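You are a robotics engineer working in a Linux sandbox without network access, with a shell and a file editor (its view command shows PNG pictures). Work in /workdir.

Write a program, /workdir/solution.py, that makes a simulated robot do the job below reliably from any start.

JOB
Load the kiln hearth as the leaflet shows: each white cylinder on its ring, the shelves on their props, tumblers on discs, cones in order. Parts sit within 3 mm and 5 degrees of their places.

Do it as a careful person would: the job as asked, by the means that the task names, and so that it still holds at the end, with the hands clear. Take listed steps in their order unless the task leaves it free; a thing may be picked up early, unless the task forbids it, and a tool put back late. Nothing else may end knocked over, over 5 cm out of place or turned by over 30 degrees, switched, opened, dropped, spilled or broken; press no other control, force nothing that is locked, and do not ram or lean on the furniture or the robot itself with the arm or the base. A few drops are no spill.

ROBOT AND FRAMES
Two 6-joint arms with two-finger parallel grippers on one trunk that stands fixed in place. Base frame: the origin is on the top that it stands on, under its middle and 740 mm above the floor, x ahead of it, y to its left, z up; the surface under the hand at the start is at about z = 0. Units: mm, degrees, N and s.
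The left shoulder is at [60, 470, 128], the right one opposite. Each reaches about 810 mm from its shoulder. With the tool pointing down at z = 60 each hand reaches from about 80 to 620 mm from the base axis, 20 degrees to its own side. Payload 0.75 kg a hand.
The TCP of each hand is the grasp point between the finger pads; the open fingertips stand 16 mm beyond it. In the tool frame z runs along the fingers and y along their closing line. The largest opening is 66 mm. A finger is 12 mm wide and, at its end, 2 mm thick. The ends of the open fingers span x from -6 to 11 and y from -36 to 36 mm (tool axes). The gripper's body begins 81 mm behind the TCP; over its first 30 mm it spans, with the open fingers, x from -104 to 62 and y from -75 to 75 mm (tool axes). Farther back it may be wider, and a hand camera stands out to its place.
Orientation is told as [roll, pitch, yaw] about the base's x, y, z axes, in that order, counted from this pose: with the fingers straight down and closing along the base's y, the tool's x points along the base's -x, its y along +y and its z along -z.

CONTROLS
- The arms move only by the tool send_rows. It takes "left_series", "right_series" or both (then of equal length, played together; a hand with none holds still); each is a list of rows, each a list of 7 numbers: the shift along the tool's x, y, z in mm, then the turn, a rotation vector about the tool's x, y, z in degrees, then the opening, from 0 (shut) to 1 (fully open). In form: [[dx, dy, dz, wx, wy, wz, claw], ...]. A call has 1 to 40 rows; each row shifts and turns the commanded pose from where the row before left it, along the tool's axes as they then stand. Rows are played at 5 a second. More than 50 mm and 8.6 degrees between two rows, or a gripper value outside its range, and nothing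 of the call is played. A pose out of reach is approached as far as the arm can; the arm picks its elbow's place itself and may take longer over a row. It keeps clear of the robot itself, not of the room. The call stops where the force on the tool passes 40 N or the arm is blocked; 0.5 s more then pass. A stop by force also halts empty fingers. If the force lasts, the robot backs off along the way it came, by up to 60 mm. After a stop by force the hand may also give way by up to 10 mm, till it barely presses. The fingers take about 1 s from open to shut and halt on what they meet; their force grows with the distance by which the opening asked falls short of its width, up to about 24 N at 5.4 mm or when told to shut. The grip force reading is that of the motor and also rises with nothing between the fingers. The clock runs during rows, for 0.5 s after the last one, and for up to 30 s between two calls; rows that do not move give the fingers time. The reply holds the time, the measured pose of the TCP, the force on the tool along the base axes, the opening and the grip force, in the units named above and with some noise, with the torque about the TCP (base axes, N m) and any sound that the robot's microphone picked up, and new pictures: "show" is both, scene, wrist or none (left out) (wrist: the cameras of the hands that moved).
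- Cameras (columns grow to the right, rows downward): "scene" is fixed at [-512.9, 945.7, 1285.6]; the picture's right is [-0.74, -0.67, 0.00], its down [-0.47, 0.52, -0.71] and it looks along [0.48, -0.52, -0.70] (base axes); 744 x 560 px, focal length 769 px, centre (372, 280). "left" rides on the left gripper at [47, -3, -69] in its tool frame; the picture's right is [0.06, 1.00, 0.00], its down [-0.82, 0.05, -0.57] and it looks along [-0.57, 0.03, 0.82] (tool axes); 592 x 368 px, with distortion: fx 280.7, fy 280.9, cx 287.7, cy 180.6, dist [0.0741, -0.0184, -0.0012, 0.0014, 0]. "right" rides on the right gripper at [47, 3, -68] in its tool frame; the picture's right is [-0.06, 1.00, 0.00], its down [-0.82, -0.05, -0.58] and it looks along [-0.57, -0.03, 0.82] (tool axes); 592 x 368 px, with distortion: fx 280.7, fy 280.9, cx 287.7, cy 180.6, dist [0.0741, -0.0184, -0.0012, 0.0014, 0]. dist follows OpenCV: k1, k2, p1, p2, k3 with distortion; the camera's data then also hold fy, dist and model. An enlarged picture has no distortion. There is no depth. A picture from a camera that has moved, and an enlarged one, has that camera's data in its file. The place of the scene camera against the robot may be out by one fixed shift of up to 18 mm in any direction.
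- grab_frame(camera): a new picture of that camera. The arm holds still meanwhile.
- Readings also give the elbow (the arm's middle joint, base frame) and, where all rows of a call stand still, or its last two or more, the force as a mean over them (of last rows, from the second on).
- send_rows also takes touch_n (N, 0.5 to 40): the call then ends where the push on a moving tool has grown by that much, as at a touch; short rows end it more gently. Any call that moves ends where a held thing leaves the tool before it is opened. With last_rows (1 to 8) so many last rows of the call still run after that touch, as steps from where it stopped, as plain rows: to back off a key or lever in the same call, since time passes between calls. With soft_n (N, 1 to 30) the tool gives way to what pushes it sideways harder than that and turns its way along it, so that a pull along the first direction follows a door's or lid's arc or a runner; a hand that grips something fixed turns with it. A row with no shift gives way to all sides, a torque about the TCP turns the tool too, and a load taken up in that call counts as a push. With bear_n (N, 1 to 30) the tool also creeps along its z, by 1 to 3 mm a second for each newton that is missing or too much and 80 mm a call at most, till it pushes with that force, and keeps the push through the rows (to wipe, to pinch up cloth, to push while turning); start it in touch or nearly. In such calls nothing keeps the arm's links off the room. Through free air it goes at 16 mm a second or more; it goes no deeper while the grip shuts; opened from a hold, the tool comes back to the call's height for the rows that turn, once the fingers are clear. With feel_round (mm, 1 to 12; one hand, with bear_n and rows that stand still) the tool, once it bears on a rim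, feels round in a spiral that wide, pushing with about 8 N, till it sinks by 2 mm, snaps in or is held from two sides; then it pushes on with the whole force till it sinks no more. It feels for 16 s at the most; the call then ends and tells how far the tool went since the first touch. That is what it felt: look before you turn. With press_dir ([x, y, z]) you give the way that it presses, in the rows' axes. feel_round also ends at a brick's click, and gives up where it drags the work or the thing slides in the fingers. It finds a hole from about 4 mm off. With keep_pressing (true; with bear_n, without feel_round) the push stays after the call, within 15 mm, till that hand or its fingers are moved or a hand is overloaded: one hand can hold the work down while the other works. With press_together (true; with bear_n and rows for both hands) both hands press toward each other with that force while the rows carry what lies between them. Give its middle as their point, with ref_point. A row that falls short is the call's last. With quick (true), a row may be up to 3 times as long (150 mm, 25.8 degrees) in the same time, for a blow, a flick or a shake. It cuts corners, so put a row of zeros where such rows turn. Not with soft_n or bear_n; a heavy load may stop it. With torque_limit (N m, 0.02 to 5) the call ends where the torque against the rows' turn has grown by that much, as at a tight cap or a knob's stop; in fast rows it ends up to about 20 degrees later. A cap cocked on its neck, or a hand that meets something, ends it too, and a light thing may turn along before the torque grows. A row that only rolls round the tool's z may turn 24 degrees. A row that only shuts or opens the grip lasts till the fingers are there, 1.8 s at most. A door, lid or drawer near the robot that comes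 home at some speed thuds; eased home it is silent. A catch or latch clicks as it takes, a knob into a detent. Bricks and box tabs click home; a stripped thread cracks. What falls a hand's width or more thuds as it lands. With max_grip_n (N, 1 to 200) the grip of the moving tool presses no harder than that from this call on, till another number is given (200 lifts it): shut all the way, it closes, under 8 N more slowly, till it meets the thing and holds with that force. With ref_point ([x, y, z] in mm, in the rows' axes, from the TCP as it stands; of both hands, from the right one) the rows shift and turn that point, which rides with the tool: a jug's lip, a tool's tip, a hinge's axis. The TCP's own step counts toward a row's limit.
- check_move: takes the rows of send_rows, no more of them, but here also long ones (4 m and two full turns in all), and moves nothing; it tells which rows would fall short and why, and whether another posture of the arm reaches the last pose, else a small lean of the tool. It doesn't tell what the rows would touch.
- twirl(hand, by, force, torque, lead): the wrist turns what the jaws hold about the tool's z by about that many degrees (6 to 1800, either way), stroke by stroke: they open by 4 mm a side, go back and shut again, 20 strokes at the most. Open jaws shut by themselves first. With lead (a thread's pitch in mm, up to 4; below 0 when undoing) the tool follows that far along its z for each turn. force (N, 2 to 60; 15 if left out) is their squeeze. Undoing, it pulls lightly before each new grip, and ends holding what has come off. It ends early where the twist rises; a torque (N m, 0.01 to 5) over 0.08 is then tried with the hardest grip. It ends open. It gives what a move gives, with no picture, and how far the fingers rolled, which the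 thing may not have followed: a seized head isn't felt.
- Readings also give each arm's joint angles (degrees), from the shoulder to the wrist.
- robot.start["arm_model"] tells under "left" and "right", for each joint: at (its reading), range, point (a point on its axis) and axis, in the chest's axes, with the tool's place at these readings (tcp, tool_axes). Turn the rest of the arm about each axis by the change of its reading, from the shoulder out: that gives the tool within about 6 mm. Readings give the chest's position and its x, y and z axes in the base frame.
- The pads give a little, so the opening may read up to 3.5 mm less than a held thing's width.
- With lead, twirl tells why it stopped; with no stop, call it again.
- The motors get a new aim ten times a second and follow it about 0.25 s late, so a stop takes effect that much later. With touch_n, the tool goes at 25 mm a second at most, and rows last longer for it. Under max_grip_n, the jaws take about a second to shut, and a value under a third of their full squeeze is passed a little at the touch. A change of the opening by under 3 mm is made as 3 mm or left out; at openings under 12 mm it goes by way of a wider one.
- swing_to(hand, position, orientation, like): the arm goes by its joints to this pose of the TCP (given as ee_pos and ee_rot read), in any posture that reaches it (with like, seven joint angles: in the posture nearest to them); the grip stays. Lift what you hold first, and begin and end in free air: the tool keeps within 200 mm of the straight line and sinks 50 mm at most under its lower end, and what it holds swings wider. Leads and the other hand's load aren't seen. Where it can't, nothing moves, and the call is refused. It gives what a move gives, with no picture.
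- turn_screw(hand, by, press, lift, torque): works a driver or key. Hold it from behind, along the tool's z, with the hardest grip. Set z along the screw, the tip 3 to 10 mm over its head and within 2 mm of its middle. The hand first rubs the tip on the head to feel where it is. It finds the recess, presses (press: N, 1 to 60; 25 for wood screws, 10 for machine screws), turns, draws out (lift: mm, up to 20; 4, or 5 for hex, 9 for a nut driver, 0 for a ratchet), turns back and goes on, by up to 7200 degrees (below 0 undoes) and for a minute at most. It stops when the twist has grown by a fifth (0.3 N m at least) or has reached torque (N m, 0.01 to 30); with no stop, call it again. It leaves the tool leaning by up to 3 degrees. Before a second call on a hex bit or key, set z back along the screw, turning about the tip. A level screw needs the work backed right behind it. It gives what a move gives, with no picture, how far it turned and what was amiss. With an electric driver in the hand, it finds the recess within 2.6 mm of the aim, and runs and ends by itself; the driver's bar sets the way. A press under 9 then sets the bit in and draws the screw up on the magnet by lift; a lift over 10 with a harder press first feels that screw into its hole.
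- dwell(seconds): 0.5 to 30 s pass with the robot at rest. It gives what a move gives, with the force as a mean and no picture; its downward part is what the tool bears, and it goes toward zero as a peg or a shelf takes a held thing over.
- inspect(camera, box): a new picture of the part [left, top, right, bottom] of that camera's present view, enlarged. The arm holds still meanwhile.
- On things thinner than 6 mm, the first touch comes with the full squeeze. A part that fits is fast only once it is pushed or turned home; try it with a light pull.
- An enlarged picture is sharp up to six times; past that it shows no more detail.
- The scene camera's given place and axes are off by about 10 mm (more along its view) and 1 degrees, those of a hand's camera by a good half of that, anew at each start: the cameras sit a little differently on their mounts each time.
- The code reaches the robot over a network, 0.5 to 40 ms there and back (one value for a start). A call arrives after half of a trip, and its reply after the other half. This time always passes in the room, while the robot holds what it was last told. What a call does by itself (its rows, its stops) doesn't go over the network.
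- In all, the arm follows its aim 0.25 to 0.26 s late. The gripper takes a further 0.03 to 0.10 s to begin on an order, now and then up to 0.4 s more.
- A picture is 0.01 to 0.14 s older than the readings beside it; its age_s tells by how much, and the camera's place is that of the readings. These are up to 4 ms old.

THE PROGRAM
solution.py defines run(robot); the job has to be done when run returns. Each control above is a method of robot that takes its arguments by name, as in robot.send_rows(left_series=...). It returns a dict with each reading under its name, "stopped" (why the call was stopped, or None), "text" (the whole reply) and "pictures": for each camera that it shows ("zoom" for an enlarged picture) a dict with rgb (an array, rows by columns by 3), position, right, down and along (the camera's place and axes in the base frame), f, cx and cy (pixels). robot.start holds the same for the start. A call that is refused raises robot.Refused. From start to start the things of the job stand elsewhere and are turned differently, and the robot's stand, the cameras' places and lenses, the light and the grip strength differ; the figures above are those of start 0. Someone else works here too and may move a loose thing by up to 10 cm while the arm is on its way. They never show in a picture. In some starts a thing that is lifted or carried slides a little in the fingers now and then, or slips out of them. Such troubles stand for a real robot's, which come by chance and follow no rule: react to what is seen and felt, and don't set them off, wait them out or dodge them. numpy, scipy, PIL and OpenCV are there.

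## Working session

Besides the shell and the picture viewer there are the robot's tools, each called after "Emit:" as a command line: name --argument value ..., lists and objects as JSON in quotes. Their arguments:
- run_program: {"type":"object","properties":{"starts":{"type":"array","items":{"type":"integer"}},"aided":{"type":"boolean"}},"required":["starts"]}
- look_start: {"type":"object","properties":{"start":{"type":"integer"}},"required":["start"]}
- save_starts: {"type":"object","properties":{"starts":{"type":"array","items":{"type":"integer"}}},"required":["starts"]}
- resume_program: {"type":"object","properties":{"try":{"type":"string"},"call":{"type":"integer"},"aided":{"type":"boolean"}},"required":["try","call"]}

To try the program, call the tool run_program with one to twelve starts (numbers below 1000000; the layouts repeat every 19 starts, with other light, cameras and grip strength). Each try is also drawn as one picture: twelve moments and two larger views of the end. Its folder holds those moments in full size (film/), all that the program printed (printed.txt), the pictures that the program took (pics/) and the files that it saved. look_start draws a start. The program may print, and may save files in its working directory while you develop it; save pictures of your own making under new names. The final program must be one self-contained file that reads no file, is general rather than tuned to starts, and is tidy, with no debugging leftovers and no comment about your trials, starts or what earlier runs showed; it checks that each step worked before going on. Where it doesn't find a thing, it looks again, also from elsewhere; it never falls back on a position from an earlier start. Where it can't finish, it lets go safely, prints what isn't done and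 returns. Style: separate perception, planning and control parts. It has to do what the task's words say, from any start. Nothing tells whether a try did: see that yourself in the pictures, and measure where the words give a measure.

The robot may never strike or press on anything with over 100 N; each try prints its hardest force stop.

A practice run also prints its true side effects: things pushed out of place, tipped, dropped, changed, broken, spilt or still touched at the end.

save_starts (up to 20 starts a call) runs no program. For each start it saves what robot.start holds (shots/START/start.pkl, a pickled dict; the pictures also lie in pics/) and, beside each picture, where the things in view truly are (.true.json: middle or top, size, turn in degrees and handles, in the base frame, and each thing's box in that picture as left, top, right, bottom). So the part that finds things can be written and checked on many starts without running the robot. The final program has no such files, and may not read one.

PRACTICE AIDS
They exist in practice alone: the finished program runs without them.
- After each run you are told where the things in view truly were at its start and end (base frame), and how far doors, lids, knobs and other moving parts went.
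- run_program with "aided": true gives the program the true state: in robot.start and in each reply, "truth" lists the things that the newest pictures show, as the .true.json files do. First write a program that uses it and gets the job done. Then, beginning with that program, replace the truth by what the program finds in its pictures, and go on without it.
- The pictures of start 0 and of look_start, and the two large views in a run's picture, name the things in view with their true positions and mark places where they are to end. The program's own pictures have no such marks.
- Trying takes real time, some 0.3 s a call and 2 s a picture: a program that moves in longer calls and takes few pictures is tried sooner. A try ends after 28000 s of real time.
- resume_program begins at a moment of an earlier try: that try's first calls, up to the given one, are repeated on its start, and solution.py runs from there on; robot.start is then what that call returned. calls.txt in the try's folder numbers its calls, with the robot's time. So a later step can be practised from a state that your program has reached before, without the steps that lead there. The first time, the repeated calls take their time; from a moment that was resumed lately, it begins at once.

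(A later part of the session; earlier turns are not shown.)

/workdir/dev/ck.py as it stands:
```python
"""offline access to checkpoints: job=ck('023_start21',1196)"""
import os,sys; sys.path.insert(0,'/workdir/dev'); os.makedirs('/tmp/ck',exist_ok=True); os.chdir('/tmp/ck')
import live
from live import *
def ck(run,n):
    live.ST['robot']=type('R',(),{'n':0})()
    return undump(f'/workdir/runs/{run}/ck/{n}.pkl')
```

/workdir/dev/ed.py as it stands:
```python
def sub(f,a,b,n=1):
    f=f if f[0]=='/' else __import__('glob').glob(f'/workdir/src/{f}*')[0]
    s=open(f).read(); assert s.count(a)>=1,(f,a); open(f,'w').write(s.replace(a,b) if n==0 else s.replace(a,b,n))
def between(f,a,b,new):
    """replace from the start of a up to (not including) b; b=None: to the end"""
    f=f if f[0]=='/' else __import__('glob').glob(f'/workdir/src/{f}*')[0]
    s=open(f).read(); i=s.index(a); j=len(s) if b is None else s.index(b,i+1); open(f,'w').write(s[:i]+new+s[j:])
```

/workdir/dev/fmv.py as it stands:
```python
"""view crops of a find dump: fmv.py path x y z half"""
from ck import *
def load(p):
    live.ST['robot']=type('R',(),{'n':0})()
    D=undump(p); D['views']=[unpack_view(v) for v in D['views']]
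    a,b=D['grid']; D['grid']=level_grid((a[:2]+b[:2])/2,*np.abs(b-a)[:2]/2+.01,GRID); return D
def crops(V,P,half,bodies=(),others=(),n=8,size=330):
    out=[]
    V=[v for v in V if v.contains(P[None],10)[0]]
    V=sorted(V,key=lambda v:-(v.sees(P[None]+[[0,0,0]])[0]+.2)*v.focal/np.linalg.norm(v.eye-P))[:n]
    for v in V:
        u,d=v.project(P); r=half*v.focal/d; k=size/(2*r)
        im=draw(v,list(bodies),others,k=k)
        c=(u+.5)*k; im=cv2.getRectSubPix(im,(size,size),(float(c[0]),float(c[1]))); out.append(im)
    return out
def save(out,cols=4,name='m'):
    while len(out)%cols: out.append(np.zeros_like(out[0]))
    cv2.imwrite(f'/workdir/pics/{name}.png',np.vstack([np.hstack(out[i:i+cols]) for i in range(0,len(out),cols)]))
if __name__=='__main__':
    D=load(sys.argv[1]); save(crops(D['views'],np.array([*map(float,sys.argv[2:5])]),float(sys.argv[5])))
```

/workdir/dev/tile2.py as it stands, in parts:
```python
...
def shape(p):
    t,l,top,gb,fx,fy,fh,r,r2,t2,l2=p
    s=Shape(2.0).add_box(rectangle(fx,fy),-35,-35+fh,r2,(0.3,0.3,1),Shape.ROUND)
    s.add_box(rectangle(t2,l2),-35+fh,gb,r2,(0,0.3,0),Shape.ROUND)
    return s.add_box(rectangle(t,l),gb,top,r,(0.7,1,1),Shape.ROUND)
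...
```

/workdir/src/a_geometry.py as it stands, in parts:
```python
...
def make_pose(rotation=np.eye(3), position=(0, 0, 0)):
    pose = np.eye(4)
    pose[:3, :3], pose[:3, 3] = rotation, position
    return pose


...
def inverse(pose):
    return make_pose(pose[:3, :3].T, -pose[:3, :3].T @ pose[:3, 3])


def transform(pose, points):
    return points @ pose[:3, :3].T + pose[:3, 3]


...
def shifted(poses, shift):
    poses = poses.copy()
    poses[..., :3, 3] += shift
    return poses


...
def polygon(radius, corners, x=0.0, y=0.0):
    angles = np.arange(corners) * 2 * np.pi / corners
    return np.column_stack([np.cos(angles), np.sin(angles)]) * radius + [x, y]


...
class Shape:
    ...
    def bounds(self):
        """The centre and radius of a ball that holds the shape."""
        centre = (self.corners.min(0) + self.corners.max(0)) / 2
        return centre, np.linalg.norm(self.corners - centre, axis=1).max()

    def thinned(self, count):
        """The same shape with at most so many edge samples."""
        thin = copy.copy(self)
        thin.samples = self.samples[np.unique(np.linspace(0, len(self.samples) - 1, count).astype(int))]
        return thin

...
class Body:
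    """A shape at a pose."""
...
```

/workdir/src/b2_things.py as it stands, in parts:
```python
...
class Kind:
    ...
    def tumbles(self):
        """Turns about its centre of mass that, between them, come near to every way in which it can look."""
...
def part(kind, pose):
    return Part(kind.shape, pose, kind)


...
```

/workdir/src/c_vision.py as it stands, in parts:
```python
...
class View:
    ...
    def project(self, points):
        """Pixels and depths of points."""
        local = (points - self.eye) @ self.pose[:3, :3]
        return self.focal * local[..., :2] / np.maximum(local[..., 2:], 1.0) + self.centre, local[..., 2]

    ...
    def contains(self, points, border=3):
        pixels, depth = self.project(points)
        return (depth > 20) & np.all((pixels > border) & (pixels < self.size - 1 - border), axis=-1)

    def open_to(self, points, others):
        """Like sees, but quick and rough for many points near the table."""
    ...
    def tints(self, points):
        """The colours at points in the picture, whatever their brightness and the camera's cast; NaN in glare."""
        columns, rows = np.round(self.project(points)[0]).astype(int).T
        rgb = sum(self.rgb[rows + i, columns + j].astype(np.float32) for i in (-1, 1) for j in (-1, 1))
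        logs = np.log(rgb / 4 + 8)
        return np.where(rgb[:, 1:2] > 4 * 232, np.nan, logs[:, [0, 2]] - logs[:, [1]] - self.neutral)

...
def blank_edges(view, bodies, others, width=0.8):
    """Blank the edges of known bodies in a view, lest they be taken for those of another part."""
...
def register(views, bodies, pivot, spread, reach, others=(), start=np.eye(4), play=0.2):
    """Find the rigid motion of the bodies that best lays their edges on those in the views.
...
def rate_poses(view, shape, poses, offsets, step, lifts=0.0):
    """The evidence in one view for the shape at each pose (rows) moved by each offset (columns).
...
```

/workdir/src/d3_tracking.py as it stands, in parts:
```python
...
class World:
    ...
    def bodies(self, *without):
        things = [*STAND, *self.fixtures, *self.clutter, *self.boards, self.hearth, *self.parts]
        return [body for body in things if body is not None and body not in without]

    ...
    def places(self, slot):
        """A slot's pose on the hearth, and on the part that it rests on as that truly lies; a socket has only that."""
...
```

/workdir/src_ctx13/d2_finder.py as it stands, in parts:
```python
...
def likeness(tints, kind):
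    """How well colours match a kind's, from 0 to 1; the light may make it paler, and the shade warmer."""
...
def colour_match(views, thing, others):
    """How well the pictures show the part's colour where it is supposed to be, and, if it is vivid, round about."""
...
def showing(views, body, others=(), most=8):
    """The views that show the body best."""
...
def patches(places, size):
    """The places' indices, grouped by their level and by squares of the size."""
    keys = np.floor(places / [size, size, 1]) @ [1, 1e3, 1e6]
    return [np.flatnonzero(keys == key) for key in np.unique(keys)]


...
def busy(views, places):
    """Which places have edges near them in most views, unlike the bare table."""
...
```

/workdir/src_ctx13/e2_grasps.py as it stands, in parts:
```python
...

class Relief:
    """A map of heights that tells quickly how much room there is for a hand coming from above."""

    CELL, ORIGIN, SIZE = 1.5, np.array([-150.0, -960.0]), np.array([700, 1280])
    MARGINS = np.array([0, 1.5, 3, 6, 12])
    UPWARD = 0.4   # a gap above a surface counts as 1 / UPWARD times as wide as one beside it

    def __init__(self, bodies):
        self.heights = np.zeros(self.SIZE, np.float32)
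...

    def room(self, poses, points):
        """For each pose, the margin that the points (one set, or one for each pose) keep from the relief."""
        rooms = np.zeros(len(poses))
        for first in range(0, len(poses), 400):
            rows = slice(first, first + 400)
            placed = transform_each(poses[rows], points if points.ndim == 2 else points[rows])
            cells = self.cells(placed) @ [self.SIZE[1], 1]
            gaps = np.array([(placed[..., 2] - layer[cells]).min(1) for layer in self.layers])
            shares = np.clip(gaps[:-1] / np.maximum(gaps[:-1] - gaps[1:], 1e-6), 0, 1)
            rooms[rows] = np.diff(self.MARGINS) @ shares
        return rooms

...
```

View /workdir/pics/m.png

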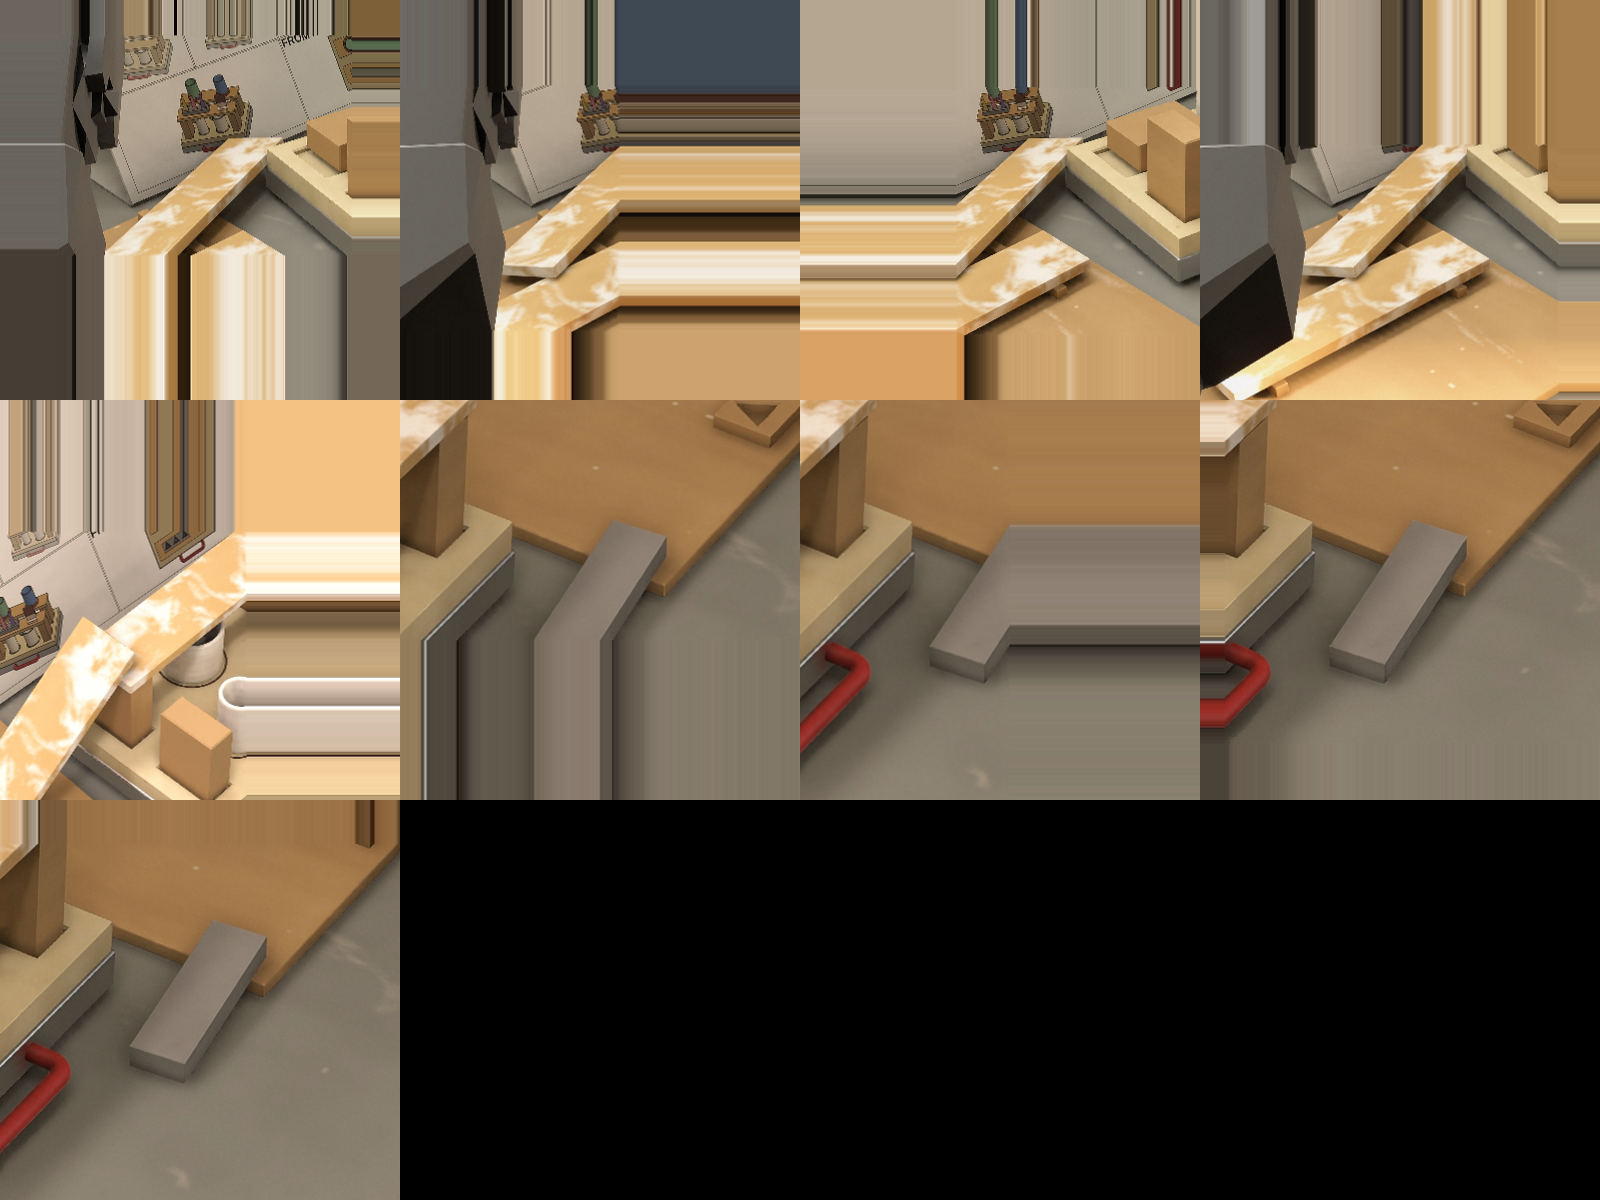

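```bash
cd /workdir/dev; cat rec.py; cat > u2.py <<'EOF'
from fmv import *
out=[]
for p,P,h in (('/workdir/runs/038_start210/fm/634_find.pkl',(468,24,25),150),('/workdir/runs/038_start213/fm/713_find.pkl',(463,112,28),150),('/workdir/runs/038_start215/fm/717_find.pkl',(413,231,79),150),('/workdir/data/fm161/304_find.pkl',(328,101,33),80)):
    D=load(p); P=np.array(P,float); o=crops(D['views'],P,h,n=4,size=330)
    while len(o)<4:o.append(np.zeros_like(o[0]))
    out+=o
    print(str(D['truth'])[:200])
save(out)
EOF
python u2.py
```

```text
"""records every call (without pictures) to calls.pkl (streamed)"""
import pickle,time,numpy as np
def slim(r):
    return {**r,'text':'','pictures':{k:{a:b for a,b in p.items() if a!='rgb'} for k,p in r.get('pictures',{}).items()}}
class Rec:
    def __init__(s,robot,keep=True):
        s.r=robot; s.start=robot.start; s.Refused=robot.Refused; s.f=open('calls.pkl','wb'); s.n=0; s.truth=[]
        pickle.dump(('start',{},slim(robot.start)),s.f)
    def __getattr__(s,name):
        def call(**kw):
            s.n+=1
            try: r=getattr(s.r,name)(**kw)
            except s.Refused as e:
                pickle.dump((name,kw,'REFUSED '+str(e)),s.f); s.f.flush(); raise
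            pickle.dump((name,kw,slim(r)),s.f); s.f.flush()
            if r.get('truth'): s.truth=(s.truth+[(s.n,r['truth'])])[-12:]
            return r
        return call
def load(path):
    f=open(path,'rb'); out=[]
    while True:
        try: out.append(pickle.load(f))
        except EOFError: return out
[(623, [{'name': 'kiln hearth', 'centre': [280.0, -113.0, 23.0], 'size': [254.0, 210.0, 46.0], 'yaw': -93.0, 'tilt': 0, 'foot_top_z': [0.0, 46.0]}, {'name': 'shelf prop', 'centre': [247.0, -206.0, 79.
[(702, [{'name': 'kiln hearth', 'centre': [342.0, -73.0, 23.0], 'size': [254.0, 210.0, 46.0], 'yaw': -101.0, 'tilt': 0, 'foot_top_z': [0.0, 46.0]}, {'name': 'shelf prop', 'centre': [332.0, 24.0, 79.0]
[(706, [{'name': 'kiln hearth', 'centre': [354.0, 44.0, 23.0], 'size': [254.0, 210.0, 46.0], 'yaw': -87.0, 'tilt': 0, 'foot_top_z': [0.0, 46.0]}, {'name': 'shelf prop', 'centre': [417.0, -46.0, 79.0],
None
```

View /workdir/pics/m.png

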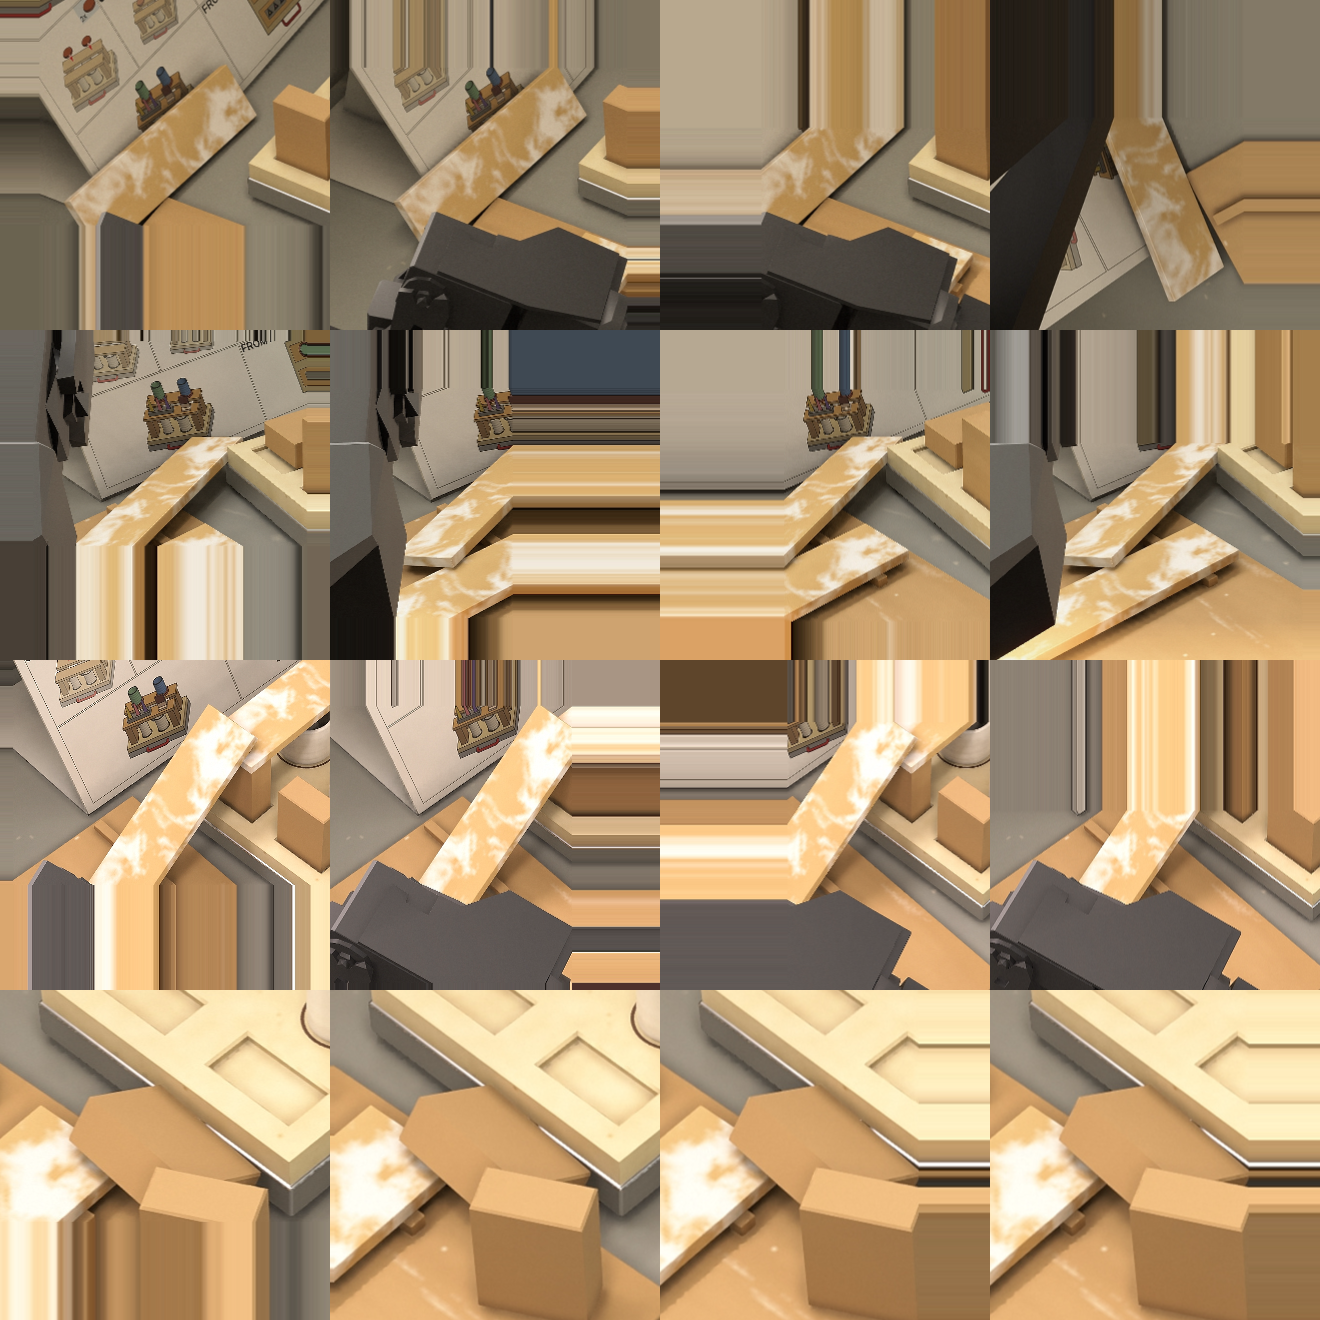

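```bash
cd /workdir; cp -r src src_ctx14; cd dev; python - <<'EOF'
from ed import *
# height map into the geometry section
s=open('/workdir/src/a_geometry.py').read()
s+='''

class HeightMap:
    """The tops of bodies over the table."""

    CELL, ORIGIN, SIZE = 1.5, np.array([-200.0, -960.0]), np.array([740, 1280])

    def __init__(self, bodies):
        self.heights = np.zeros(self.SIZE, np.float32)
        for body in bodies:
            for solid in body.shape.solids:
                self.draw(solid, body.pose)

    def cells(self, points):
        return np.clip(((points[..., :2] - self.ORIGIN) / self.CELL + 0.5).astype(np.int32), 0, self.SIZE - 1)

    def indices(self, points):
        return self.cells(points) @ [self.SIZE[1], 1]

    def draw(self, solid, pose):
        cells = self.cells(transform(pose, solid.corners))
        (x0, y0), (x1, y1) = cells.min(0), cells.max(0) + 1
        xs, ys = (np.arange(a, b, dtype=np.float32) * self.CELL + origin
                  for a, b, origin in zip((x0, y0), (x1, y1), self.ORIGIN))
        top, bottom = np.full((2, len(xs), len(ys)), [[[2000]], [[-2000]]], np.float32)
        for nx, ny, nz, offset in solid.planes @ inverse(pose):
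            level = -(nx * xs[:, None] + ny * ys + offset - 0.3 * np.hypot(nx, ny)) / (nz if abs(nz) > 1e-4 else 1e-4)
            top, bottom = (np.minimum(top, level), bottom) if nz > -1e-4 else (top, np.maximum(bottom, level))
        patch = self.heights[x0:x1, y0:y1]
        patch[...] = np.maximum(patch, np.where(top >= bottom, top, 0))

    def height(self, points):
        return self.heights.ravel()[self.indices(points)]

    def widened(self, margin):
        """The heights, in the order of the indices, with everything wider by a margin; narrower if it is negative."""
        kernel = cv2.getStructuringElement(cv2.MORPH_ELLIPSE, (2 * round(abs(margin) / self.CELL) + 1,) * 2)
        return (cv2.dilate if margin > 0 else cv2.erode)(self.heights, kernel).ravel()
'''
open('/workdir/src/a_geometry.py','w').write(s)
between('e2','class Relief:','    def room(self','''class Relief(HeightMap):
    """Tells quickly how much room there is for a hand coming from above."""

    MARGINS = np.array([0, 1.5, 3, 6, 12])
    UPWARD = 0.4   # a gap above a surface counts as 1 / UPWARD times as wide as one beside it

    def __init__(self, bodies):
        super().__init__([*bodies, *GUARDS])
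        self.layers = np.array([self.widened(margin) + np.float32(self.UPWARD * margin) for margin in self.MARGINS])
        self.spikes = np.vstack([np.zeros((0, 3)), *(transform(body.pose, SPIKES[body.shape])
                                                     for body in bodies if body.shape in SPIKES)])

''')
sub('e2','cells = self.cells(placed) @ [self.SIZE[1], 1]','cells = self.indices(placed)')
EOF
cat > u3.py <<'EOF'
from fmv import *
from scipy.spatial.transform import Rotation
def colour_shares(views, kind, points, tall):
    votes, seen = np.zeros(len(points)), np.zeros(len(points))
    for view in views:
        inside = np.flatnonzero(view.open_to(points, tall))
        votes[inside] += likeness(view.tints(points[inside]), kind) > 0.2
        seen[inside] += 1
    return votes > 0.3*seen
def resting_heights(relief, kind, places):
    slack=0.3*kind.grain
    narrow, wide = relief.widened(-slack), relief.widened(1.5*slack)
    pts=np.vstack([s.surface for s in kind.shape.solids])
    heights=np.zeros((len(kind.tumbles),len(places)),np.float32)
    base=relief.indices(places)[:,None]
    for i,pose in enumerate(kind.tumbles):
        P=transform(pose,pts); P=P[np.argsort(P[:,2])]
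        P=P[np.unique(np.floor(P[:,:2]/(0.9*kind.grain))@[1,1000],return_index=True)[1]]
        idx=base+np.round(P[:,:2]/relief.CELL).astype(int)@[relief.SIZE[1],1]
        z=P[:,2].astype(np.float32)
        h=(narrow.take(idx,mode='clip')-z).max(1)
        touch=h[:,None]+z-wide.take(idx,mode='clip')<TOL*kind.grain
        sides=P[:,:2]@polygon(1,8).T>-slack
        heights[i]=np.where((touch.astype(np.float32)@sides.astype(np.float32)).all(1),h,np.nan)
    return heights
TOL=0.7
def truth_of(D,name,P):
    for n,T in D['truth'][::-1]:
        for t in T:
            if name in t['name'] and np.linalg.norm(np.array(t['centre'])-P)<25: return t
CASES=[('/workdir/runs/038_start210/fm/634_find.pkl',(468,24,25),SHELF),('/workdir/runs/038_start213/fm/713_find.pkl',(463,112,28),SHELF),('/workdir/runs/038_start215/fm/717_find.pkl',(413,231,79),SHELF),('/workdir/data/fm161/304_find.pkl',(328,101,33),PROP)]
if __name__=='__main__':
  out=[]
  for p,P,kind in CASES:
    D=load(p); w=D['world']; views=D['views']; P=np.array(P,float); t=time.time()
    known=w.bodies(*w.clutter)
    for v in views: blank_edges(v,[b for b in known if len(b.shape.samples)],[b for b in known if not len(b.shape.samples)],2.5)
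    t1=time.time()
    relief=HeightMap(w.bodies())
    step=GRID*round(0.65*kind.grain/GRID)
    g=D['grid']; g=g[np.all(np.round(g[:,:2])%step==0,axis=1)]
    levels=np.arange(4,200,8)
    cols=(g[:,None]+levels[:,None]*Z); above=cols[...,2]-relief.height(g)[:,None]
    ok=(above>-4)&(above<kind.shape.bounds[1])
    tall=[b for b in known if b.shape is LEAFLET]
    n0=ok.sum(); ok[ok]=colour_shares(views,kind,cols[ok],tall); n1=ok.sum(); ok[ok]=busy(views,cols[ok])
    keep=ok.any(1); g=g[keep]; ok=ok[keep]; t2=time.time()
    H=resting_heights(relief,kind,g); t3=time.time()
    lv=np.nan_to_num(H//8,nan=0).astype(int).clip(0,len(levels)-1)
    n2=np.isfinite(H).mean()
    H[~ok[np.arange(len(g)),lv]]=np.nan
    thin=kind.shape.thinned(100); R=np.zeros(H.shape)
    for patch in patches(g,120):
        mid=g[patch].mean(0); near=showing(views,Body(thin,make_pose(position=mid+30*Z)),most=8)
        for v in near: R[:,patch]+=rate_poses(v,thin,shifted(kind.tumbles,mid),g[patch]-mid,step,H[:,patch])
    t4=time.time()
    print(p[-30:],len(views),'places',len(g),n0,n1,ok.sum(),'stable',n2,np.isfinite(H).mean(),f'blank {t1-t:.1f} filter {t2-t1:.1f} drop {t3-t2:.1f} rate {t4-t3:.1f}')
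    order=np.argsort(-R.ravel())[:3000]; i,j=np.unravel_index(order,R.shape)
    poses=shifted(kind.tumbles[i],g[j]+H[i,j][:,None]*Z)
    d=np.linalg.norm(poses[:,:3,3]-P,axis=1)
    print('  best',R.max(),poses[0,:3,3],'ranks near truth',np.flatnonzero(d<12)[:8],R.ravel()[order][d<12][:3])
    out+=crops(views,P,kind.shape.bounds[1]*1.3,[Body(kind.shape,poses[0])],n=2)
    if (d<12).any(): out+=crops(views,P,kind.shape.bounds[1]*1.3,[Body(kind.shape,poses[d<12][0])],n=2)
  save(out)
EOF
python u3.py
```

```text
s/038_start210/fm/634_find.pkl 14 places 1398 20608 19368 19358 stable 0.1466997265715384 0.13311158348121158 blank 0.3 filter 0.3 drop 0.9 rate 12.1
  best 95.28796696662903 [441.  -72.   30.4] ranks near truth [ 24  29  46  47  87  90  96 195] [67.58 65.22 59.5 ]
s/038_start213/fm/713_find.pkl 14 places 1395 20468 19337 19249 stable 0.1371904964913349 0.12226079385380224 blank 0.3 filter 0.3 drop 0.9 rate 12.4
  best 104.07000041007996 [459.   126.    27.68] ranks near truth [ 1  3  6  9 15 21 38 44] [102.44  91.89  90.79]
s/038_start215/fm/717_find.pkl 14 places 1403 20585 19818 19349 stable 0.13502891179424473 0.11912977988819248 blank 0.3 filter 0.3 drop 0.9 rate 10.2
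  best 93.96066474914551 [414.   225.    80.35] ranks near truth [ 0  1  2  3  4  5 11 13] [93.96 93.4  86.02]
orkdir/data/fm161/304_find.pkl 14 places 2416 19534 12362 12362 stable 0.33063214248171674 0.18757602378699825 blank 0.3 filter 0.3 drop 1.0 rate 8.0
  best 91.92999958992004 [288.    66.    64.77] ranks near truth [18 30 38 55 57 59 84 99] [76.87 73.44 71.93]
```

```bash
cd /workdir/dev; cat > u4.py <<'EOF'
from u3 import *
def busy(views, places):
    votes, seen = np.zeros(len(places)), np.zeros(len(places))
    for view in views:
        inside = np.flatnonzero(view.contains(places))
        if len(inside):
            pixels, depth = view.project(places[inside])
            edged = ((view.tensor[::2, ::2, 0] + view.tensor[::2, ::2, 2] * 1.0) * TENSOR_UNIT > FAINT_EDGE ** 2)
            free = cv2.distanceTransform((~edged | (view.blanked[::2,::2]>0)).astype(np.uint8), cv2.DIST_L2, 3)
            columns, rows = (pixels / 2).astype(int).T
            votes[inside] += 2 * free[rows, columns] * depth / view.focal < 30
            seen[inside] += 1
    return votes > 0.6 * seen
def scan(D,kind,verbose=True):
    w=D['world']; views=D['views']; t=time.time()
    known=w.bodies(*w.clutter)
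    for v in views: blank_edges(v,[b for b in known if len(b.shape.samples)],[b for b in known if not len(b.shape.samples)],2.5)
    relief=HeightMap(w.bodies())
    step=GRID*round(0.65*kind.grain/GRID)
    g=D['grid']; g=g[np.all(np.round(g[:,:2])%step==0,axis=1)]
    levels=np.arange(4,200,8)
    cols=(g[:,None]+levels[:,None]*Z); above=cols[...,2]-relief.height(g)[:,None]
    ok=(above>-4)&(above<kind.shape.bounds[1])
    tall=[b for b in known if b.shape is LEAFLET]
    n0=ok.sum(); ok[ok]=colour_shares(views,kind,cols[ok],tall); n1=ok.sum(); ok[ok]=busy(views,cols[ok])
    keep=ok.any(1); g=g[keep]; ok=ok[keep]; t2=time.time()
    H=resting_heights(relief,kind,g); t3=time.time()
    lv=np.nan_to_num(H//8,nan=0).astype(int).clip(0,len(levels)-1)
    H[~ok[np.arange(len(g)),lv]]=np.nan
    thin=kind.shape.thinned(60); R=np.zeros(H.shape)
    for patch in patches(g,170):
        mid=g[patch].mean(0); near=showing(views,Body(thin,make_pose(position=mid+30*Z)),most=10)
        for v in near: R[:,patch]+=rate_poses(v,thin,shifted(kind.tumbles,mid),g[patch]-mid,step,H[:,patch])
    t4=time.time()
    if verbose: print(len(views),'places',len(g),n0,n1,ok.sum(),f'{np.isfinite(H).mean():.2f} rate {t4-t3:.1f}')
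    i=R.argmax(0); j=np.argsort(-R.max(0))[:400]; i=i[j]
    poses=shifted(kind.tumbles[i],g[j]+H[i,j][:,None]*Z)
    chosen=[]
    for pose in poses:
        c=transform(pose,kind.shape.corners)
        if all(np.linalg.norm(c[:,None]-transform(o,kind.shape.corners),axis=2).min(1).max()>1.5*kind.grain for o in chosen): chosen.append(pose)
        if len(chosen)==40: break
    return chosen,known
if __name__=='__main__':
  out=[]
  for p,P,kind in CASES:
    D=load(p); P=np.array(P,float); chosen,known=scan(D,kind); views=D['views']; t=time.time(); thin=kind.shape.thinned(80)
    res=[]
    for pose in chosen:
        b=Body(thin,pose); vs=showing(views,b,most=8)
        f=register(vs,[b],b.position,(8,8,8,10,10,12),0.8*kind.grain,known,play=0.8); res.append((f.merit,f.support,f.shift@pose))
    print(f'  {time.time()-t:.1f}s', *[f'#{k} {res[k][0]:.0f}/{res[k][1]:.2f} d{np.linalg.norm(res[k][2][:3,3]-P):.0f};' for k in np.argsort([-r[0] for r in res])[:8]])
    best=max(res,key=lambda r:r[0])[2]; th=part(kind,best); vs=showing(views,th,known)
    f=register(vs,[th],th.position,(8,8,8,10,10,12),4,known,play=0.6); th=part(kind,f.shift@best); print('  ',th.position,f.support,f.evidence,colour_match(vs,th,known))
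    out+=crops(views,P,kind.shape.bounds[1]*1.3,[th],n=4)
  save(out)
EOF
python u4.py
```

```text
14 places 1398 20608 19368 19356 0.13 rate 7.1
  2.7s #3 104/0.86 d7; #2 54/0.65 d6; #18 44/0.62 d70; #15 43/0.59 d12; #20 31/0.54 d118; #7 30/0.52 d106; #23 23/0.47 d129; #9 20/0.46 d119;
   [469.3   20.76  31.06] 0.8365101252635215 613.7958010233432 (np.float64(0.7358995192817449), np.float64(0.0))
14 places 1395 20468 19337 19249 0.12 rate 7.5
  3.0s #12 153/0.93 d3; #0 97/0.76 d8; #1 85/0.69 d23; #2 60/0.58 d33; #3 49/0.55 d13; #18 39/0.50 d74; #37 33/0.52 d136; #14 23/0.44 d51;
   [464.27 114.26  27.23] 0.8955294667357057 817.4008495050887 (np.float64(0.7127969439812464), np.float64(0.0))
14 places 1403 20585 19818 19344 0.12 rate 7.1
  2.9s #0 113/0.90 d1; #32 39/0.56 d5; #1 26/0.49 d4; #16 24/0.49 d24; #37 9/0.42 d165; #26 9/0.40 d70; #15 7/0.38 d92; #11 3/0.37 d99;
   [413.97 231.42  78.76] 0.8427247862175344 592.2467165050681 (np.float64(0.7702231593202701), np.float64(0.0))
14 places 2416 19534 12362 12362 0.19 rate 5.2
  2.7s #22 59/0.66 d1; #6 43/0.57 d1; #16 19/0.47 d32; #11 16/0.43 d30; #26 14/0.41 d68; #9 14/0.41 d73; #25 13/0.41 d104; #10 5/0.37 d22;
   [326.98 101.26  33.43] 0.5814435458317795 354.16878467906656 (np.float64(0.9658675550785563), np.float64(0.0))
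```

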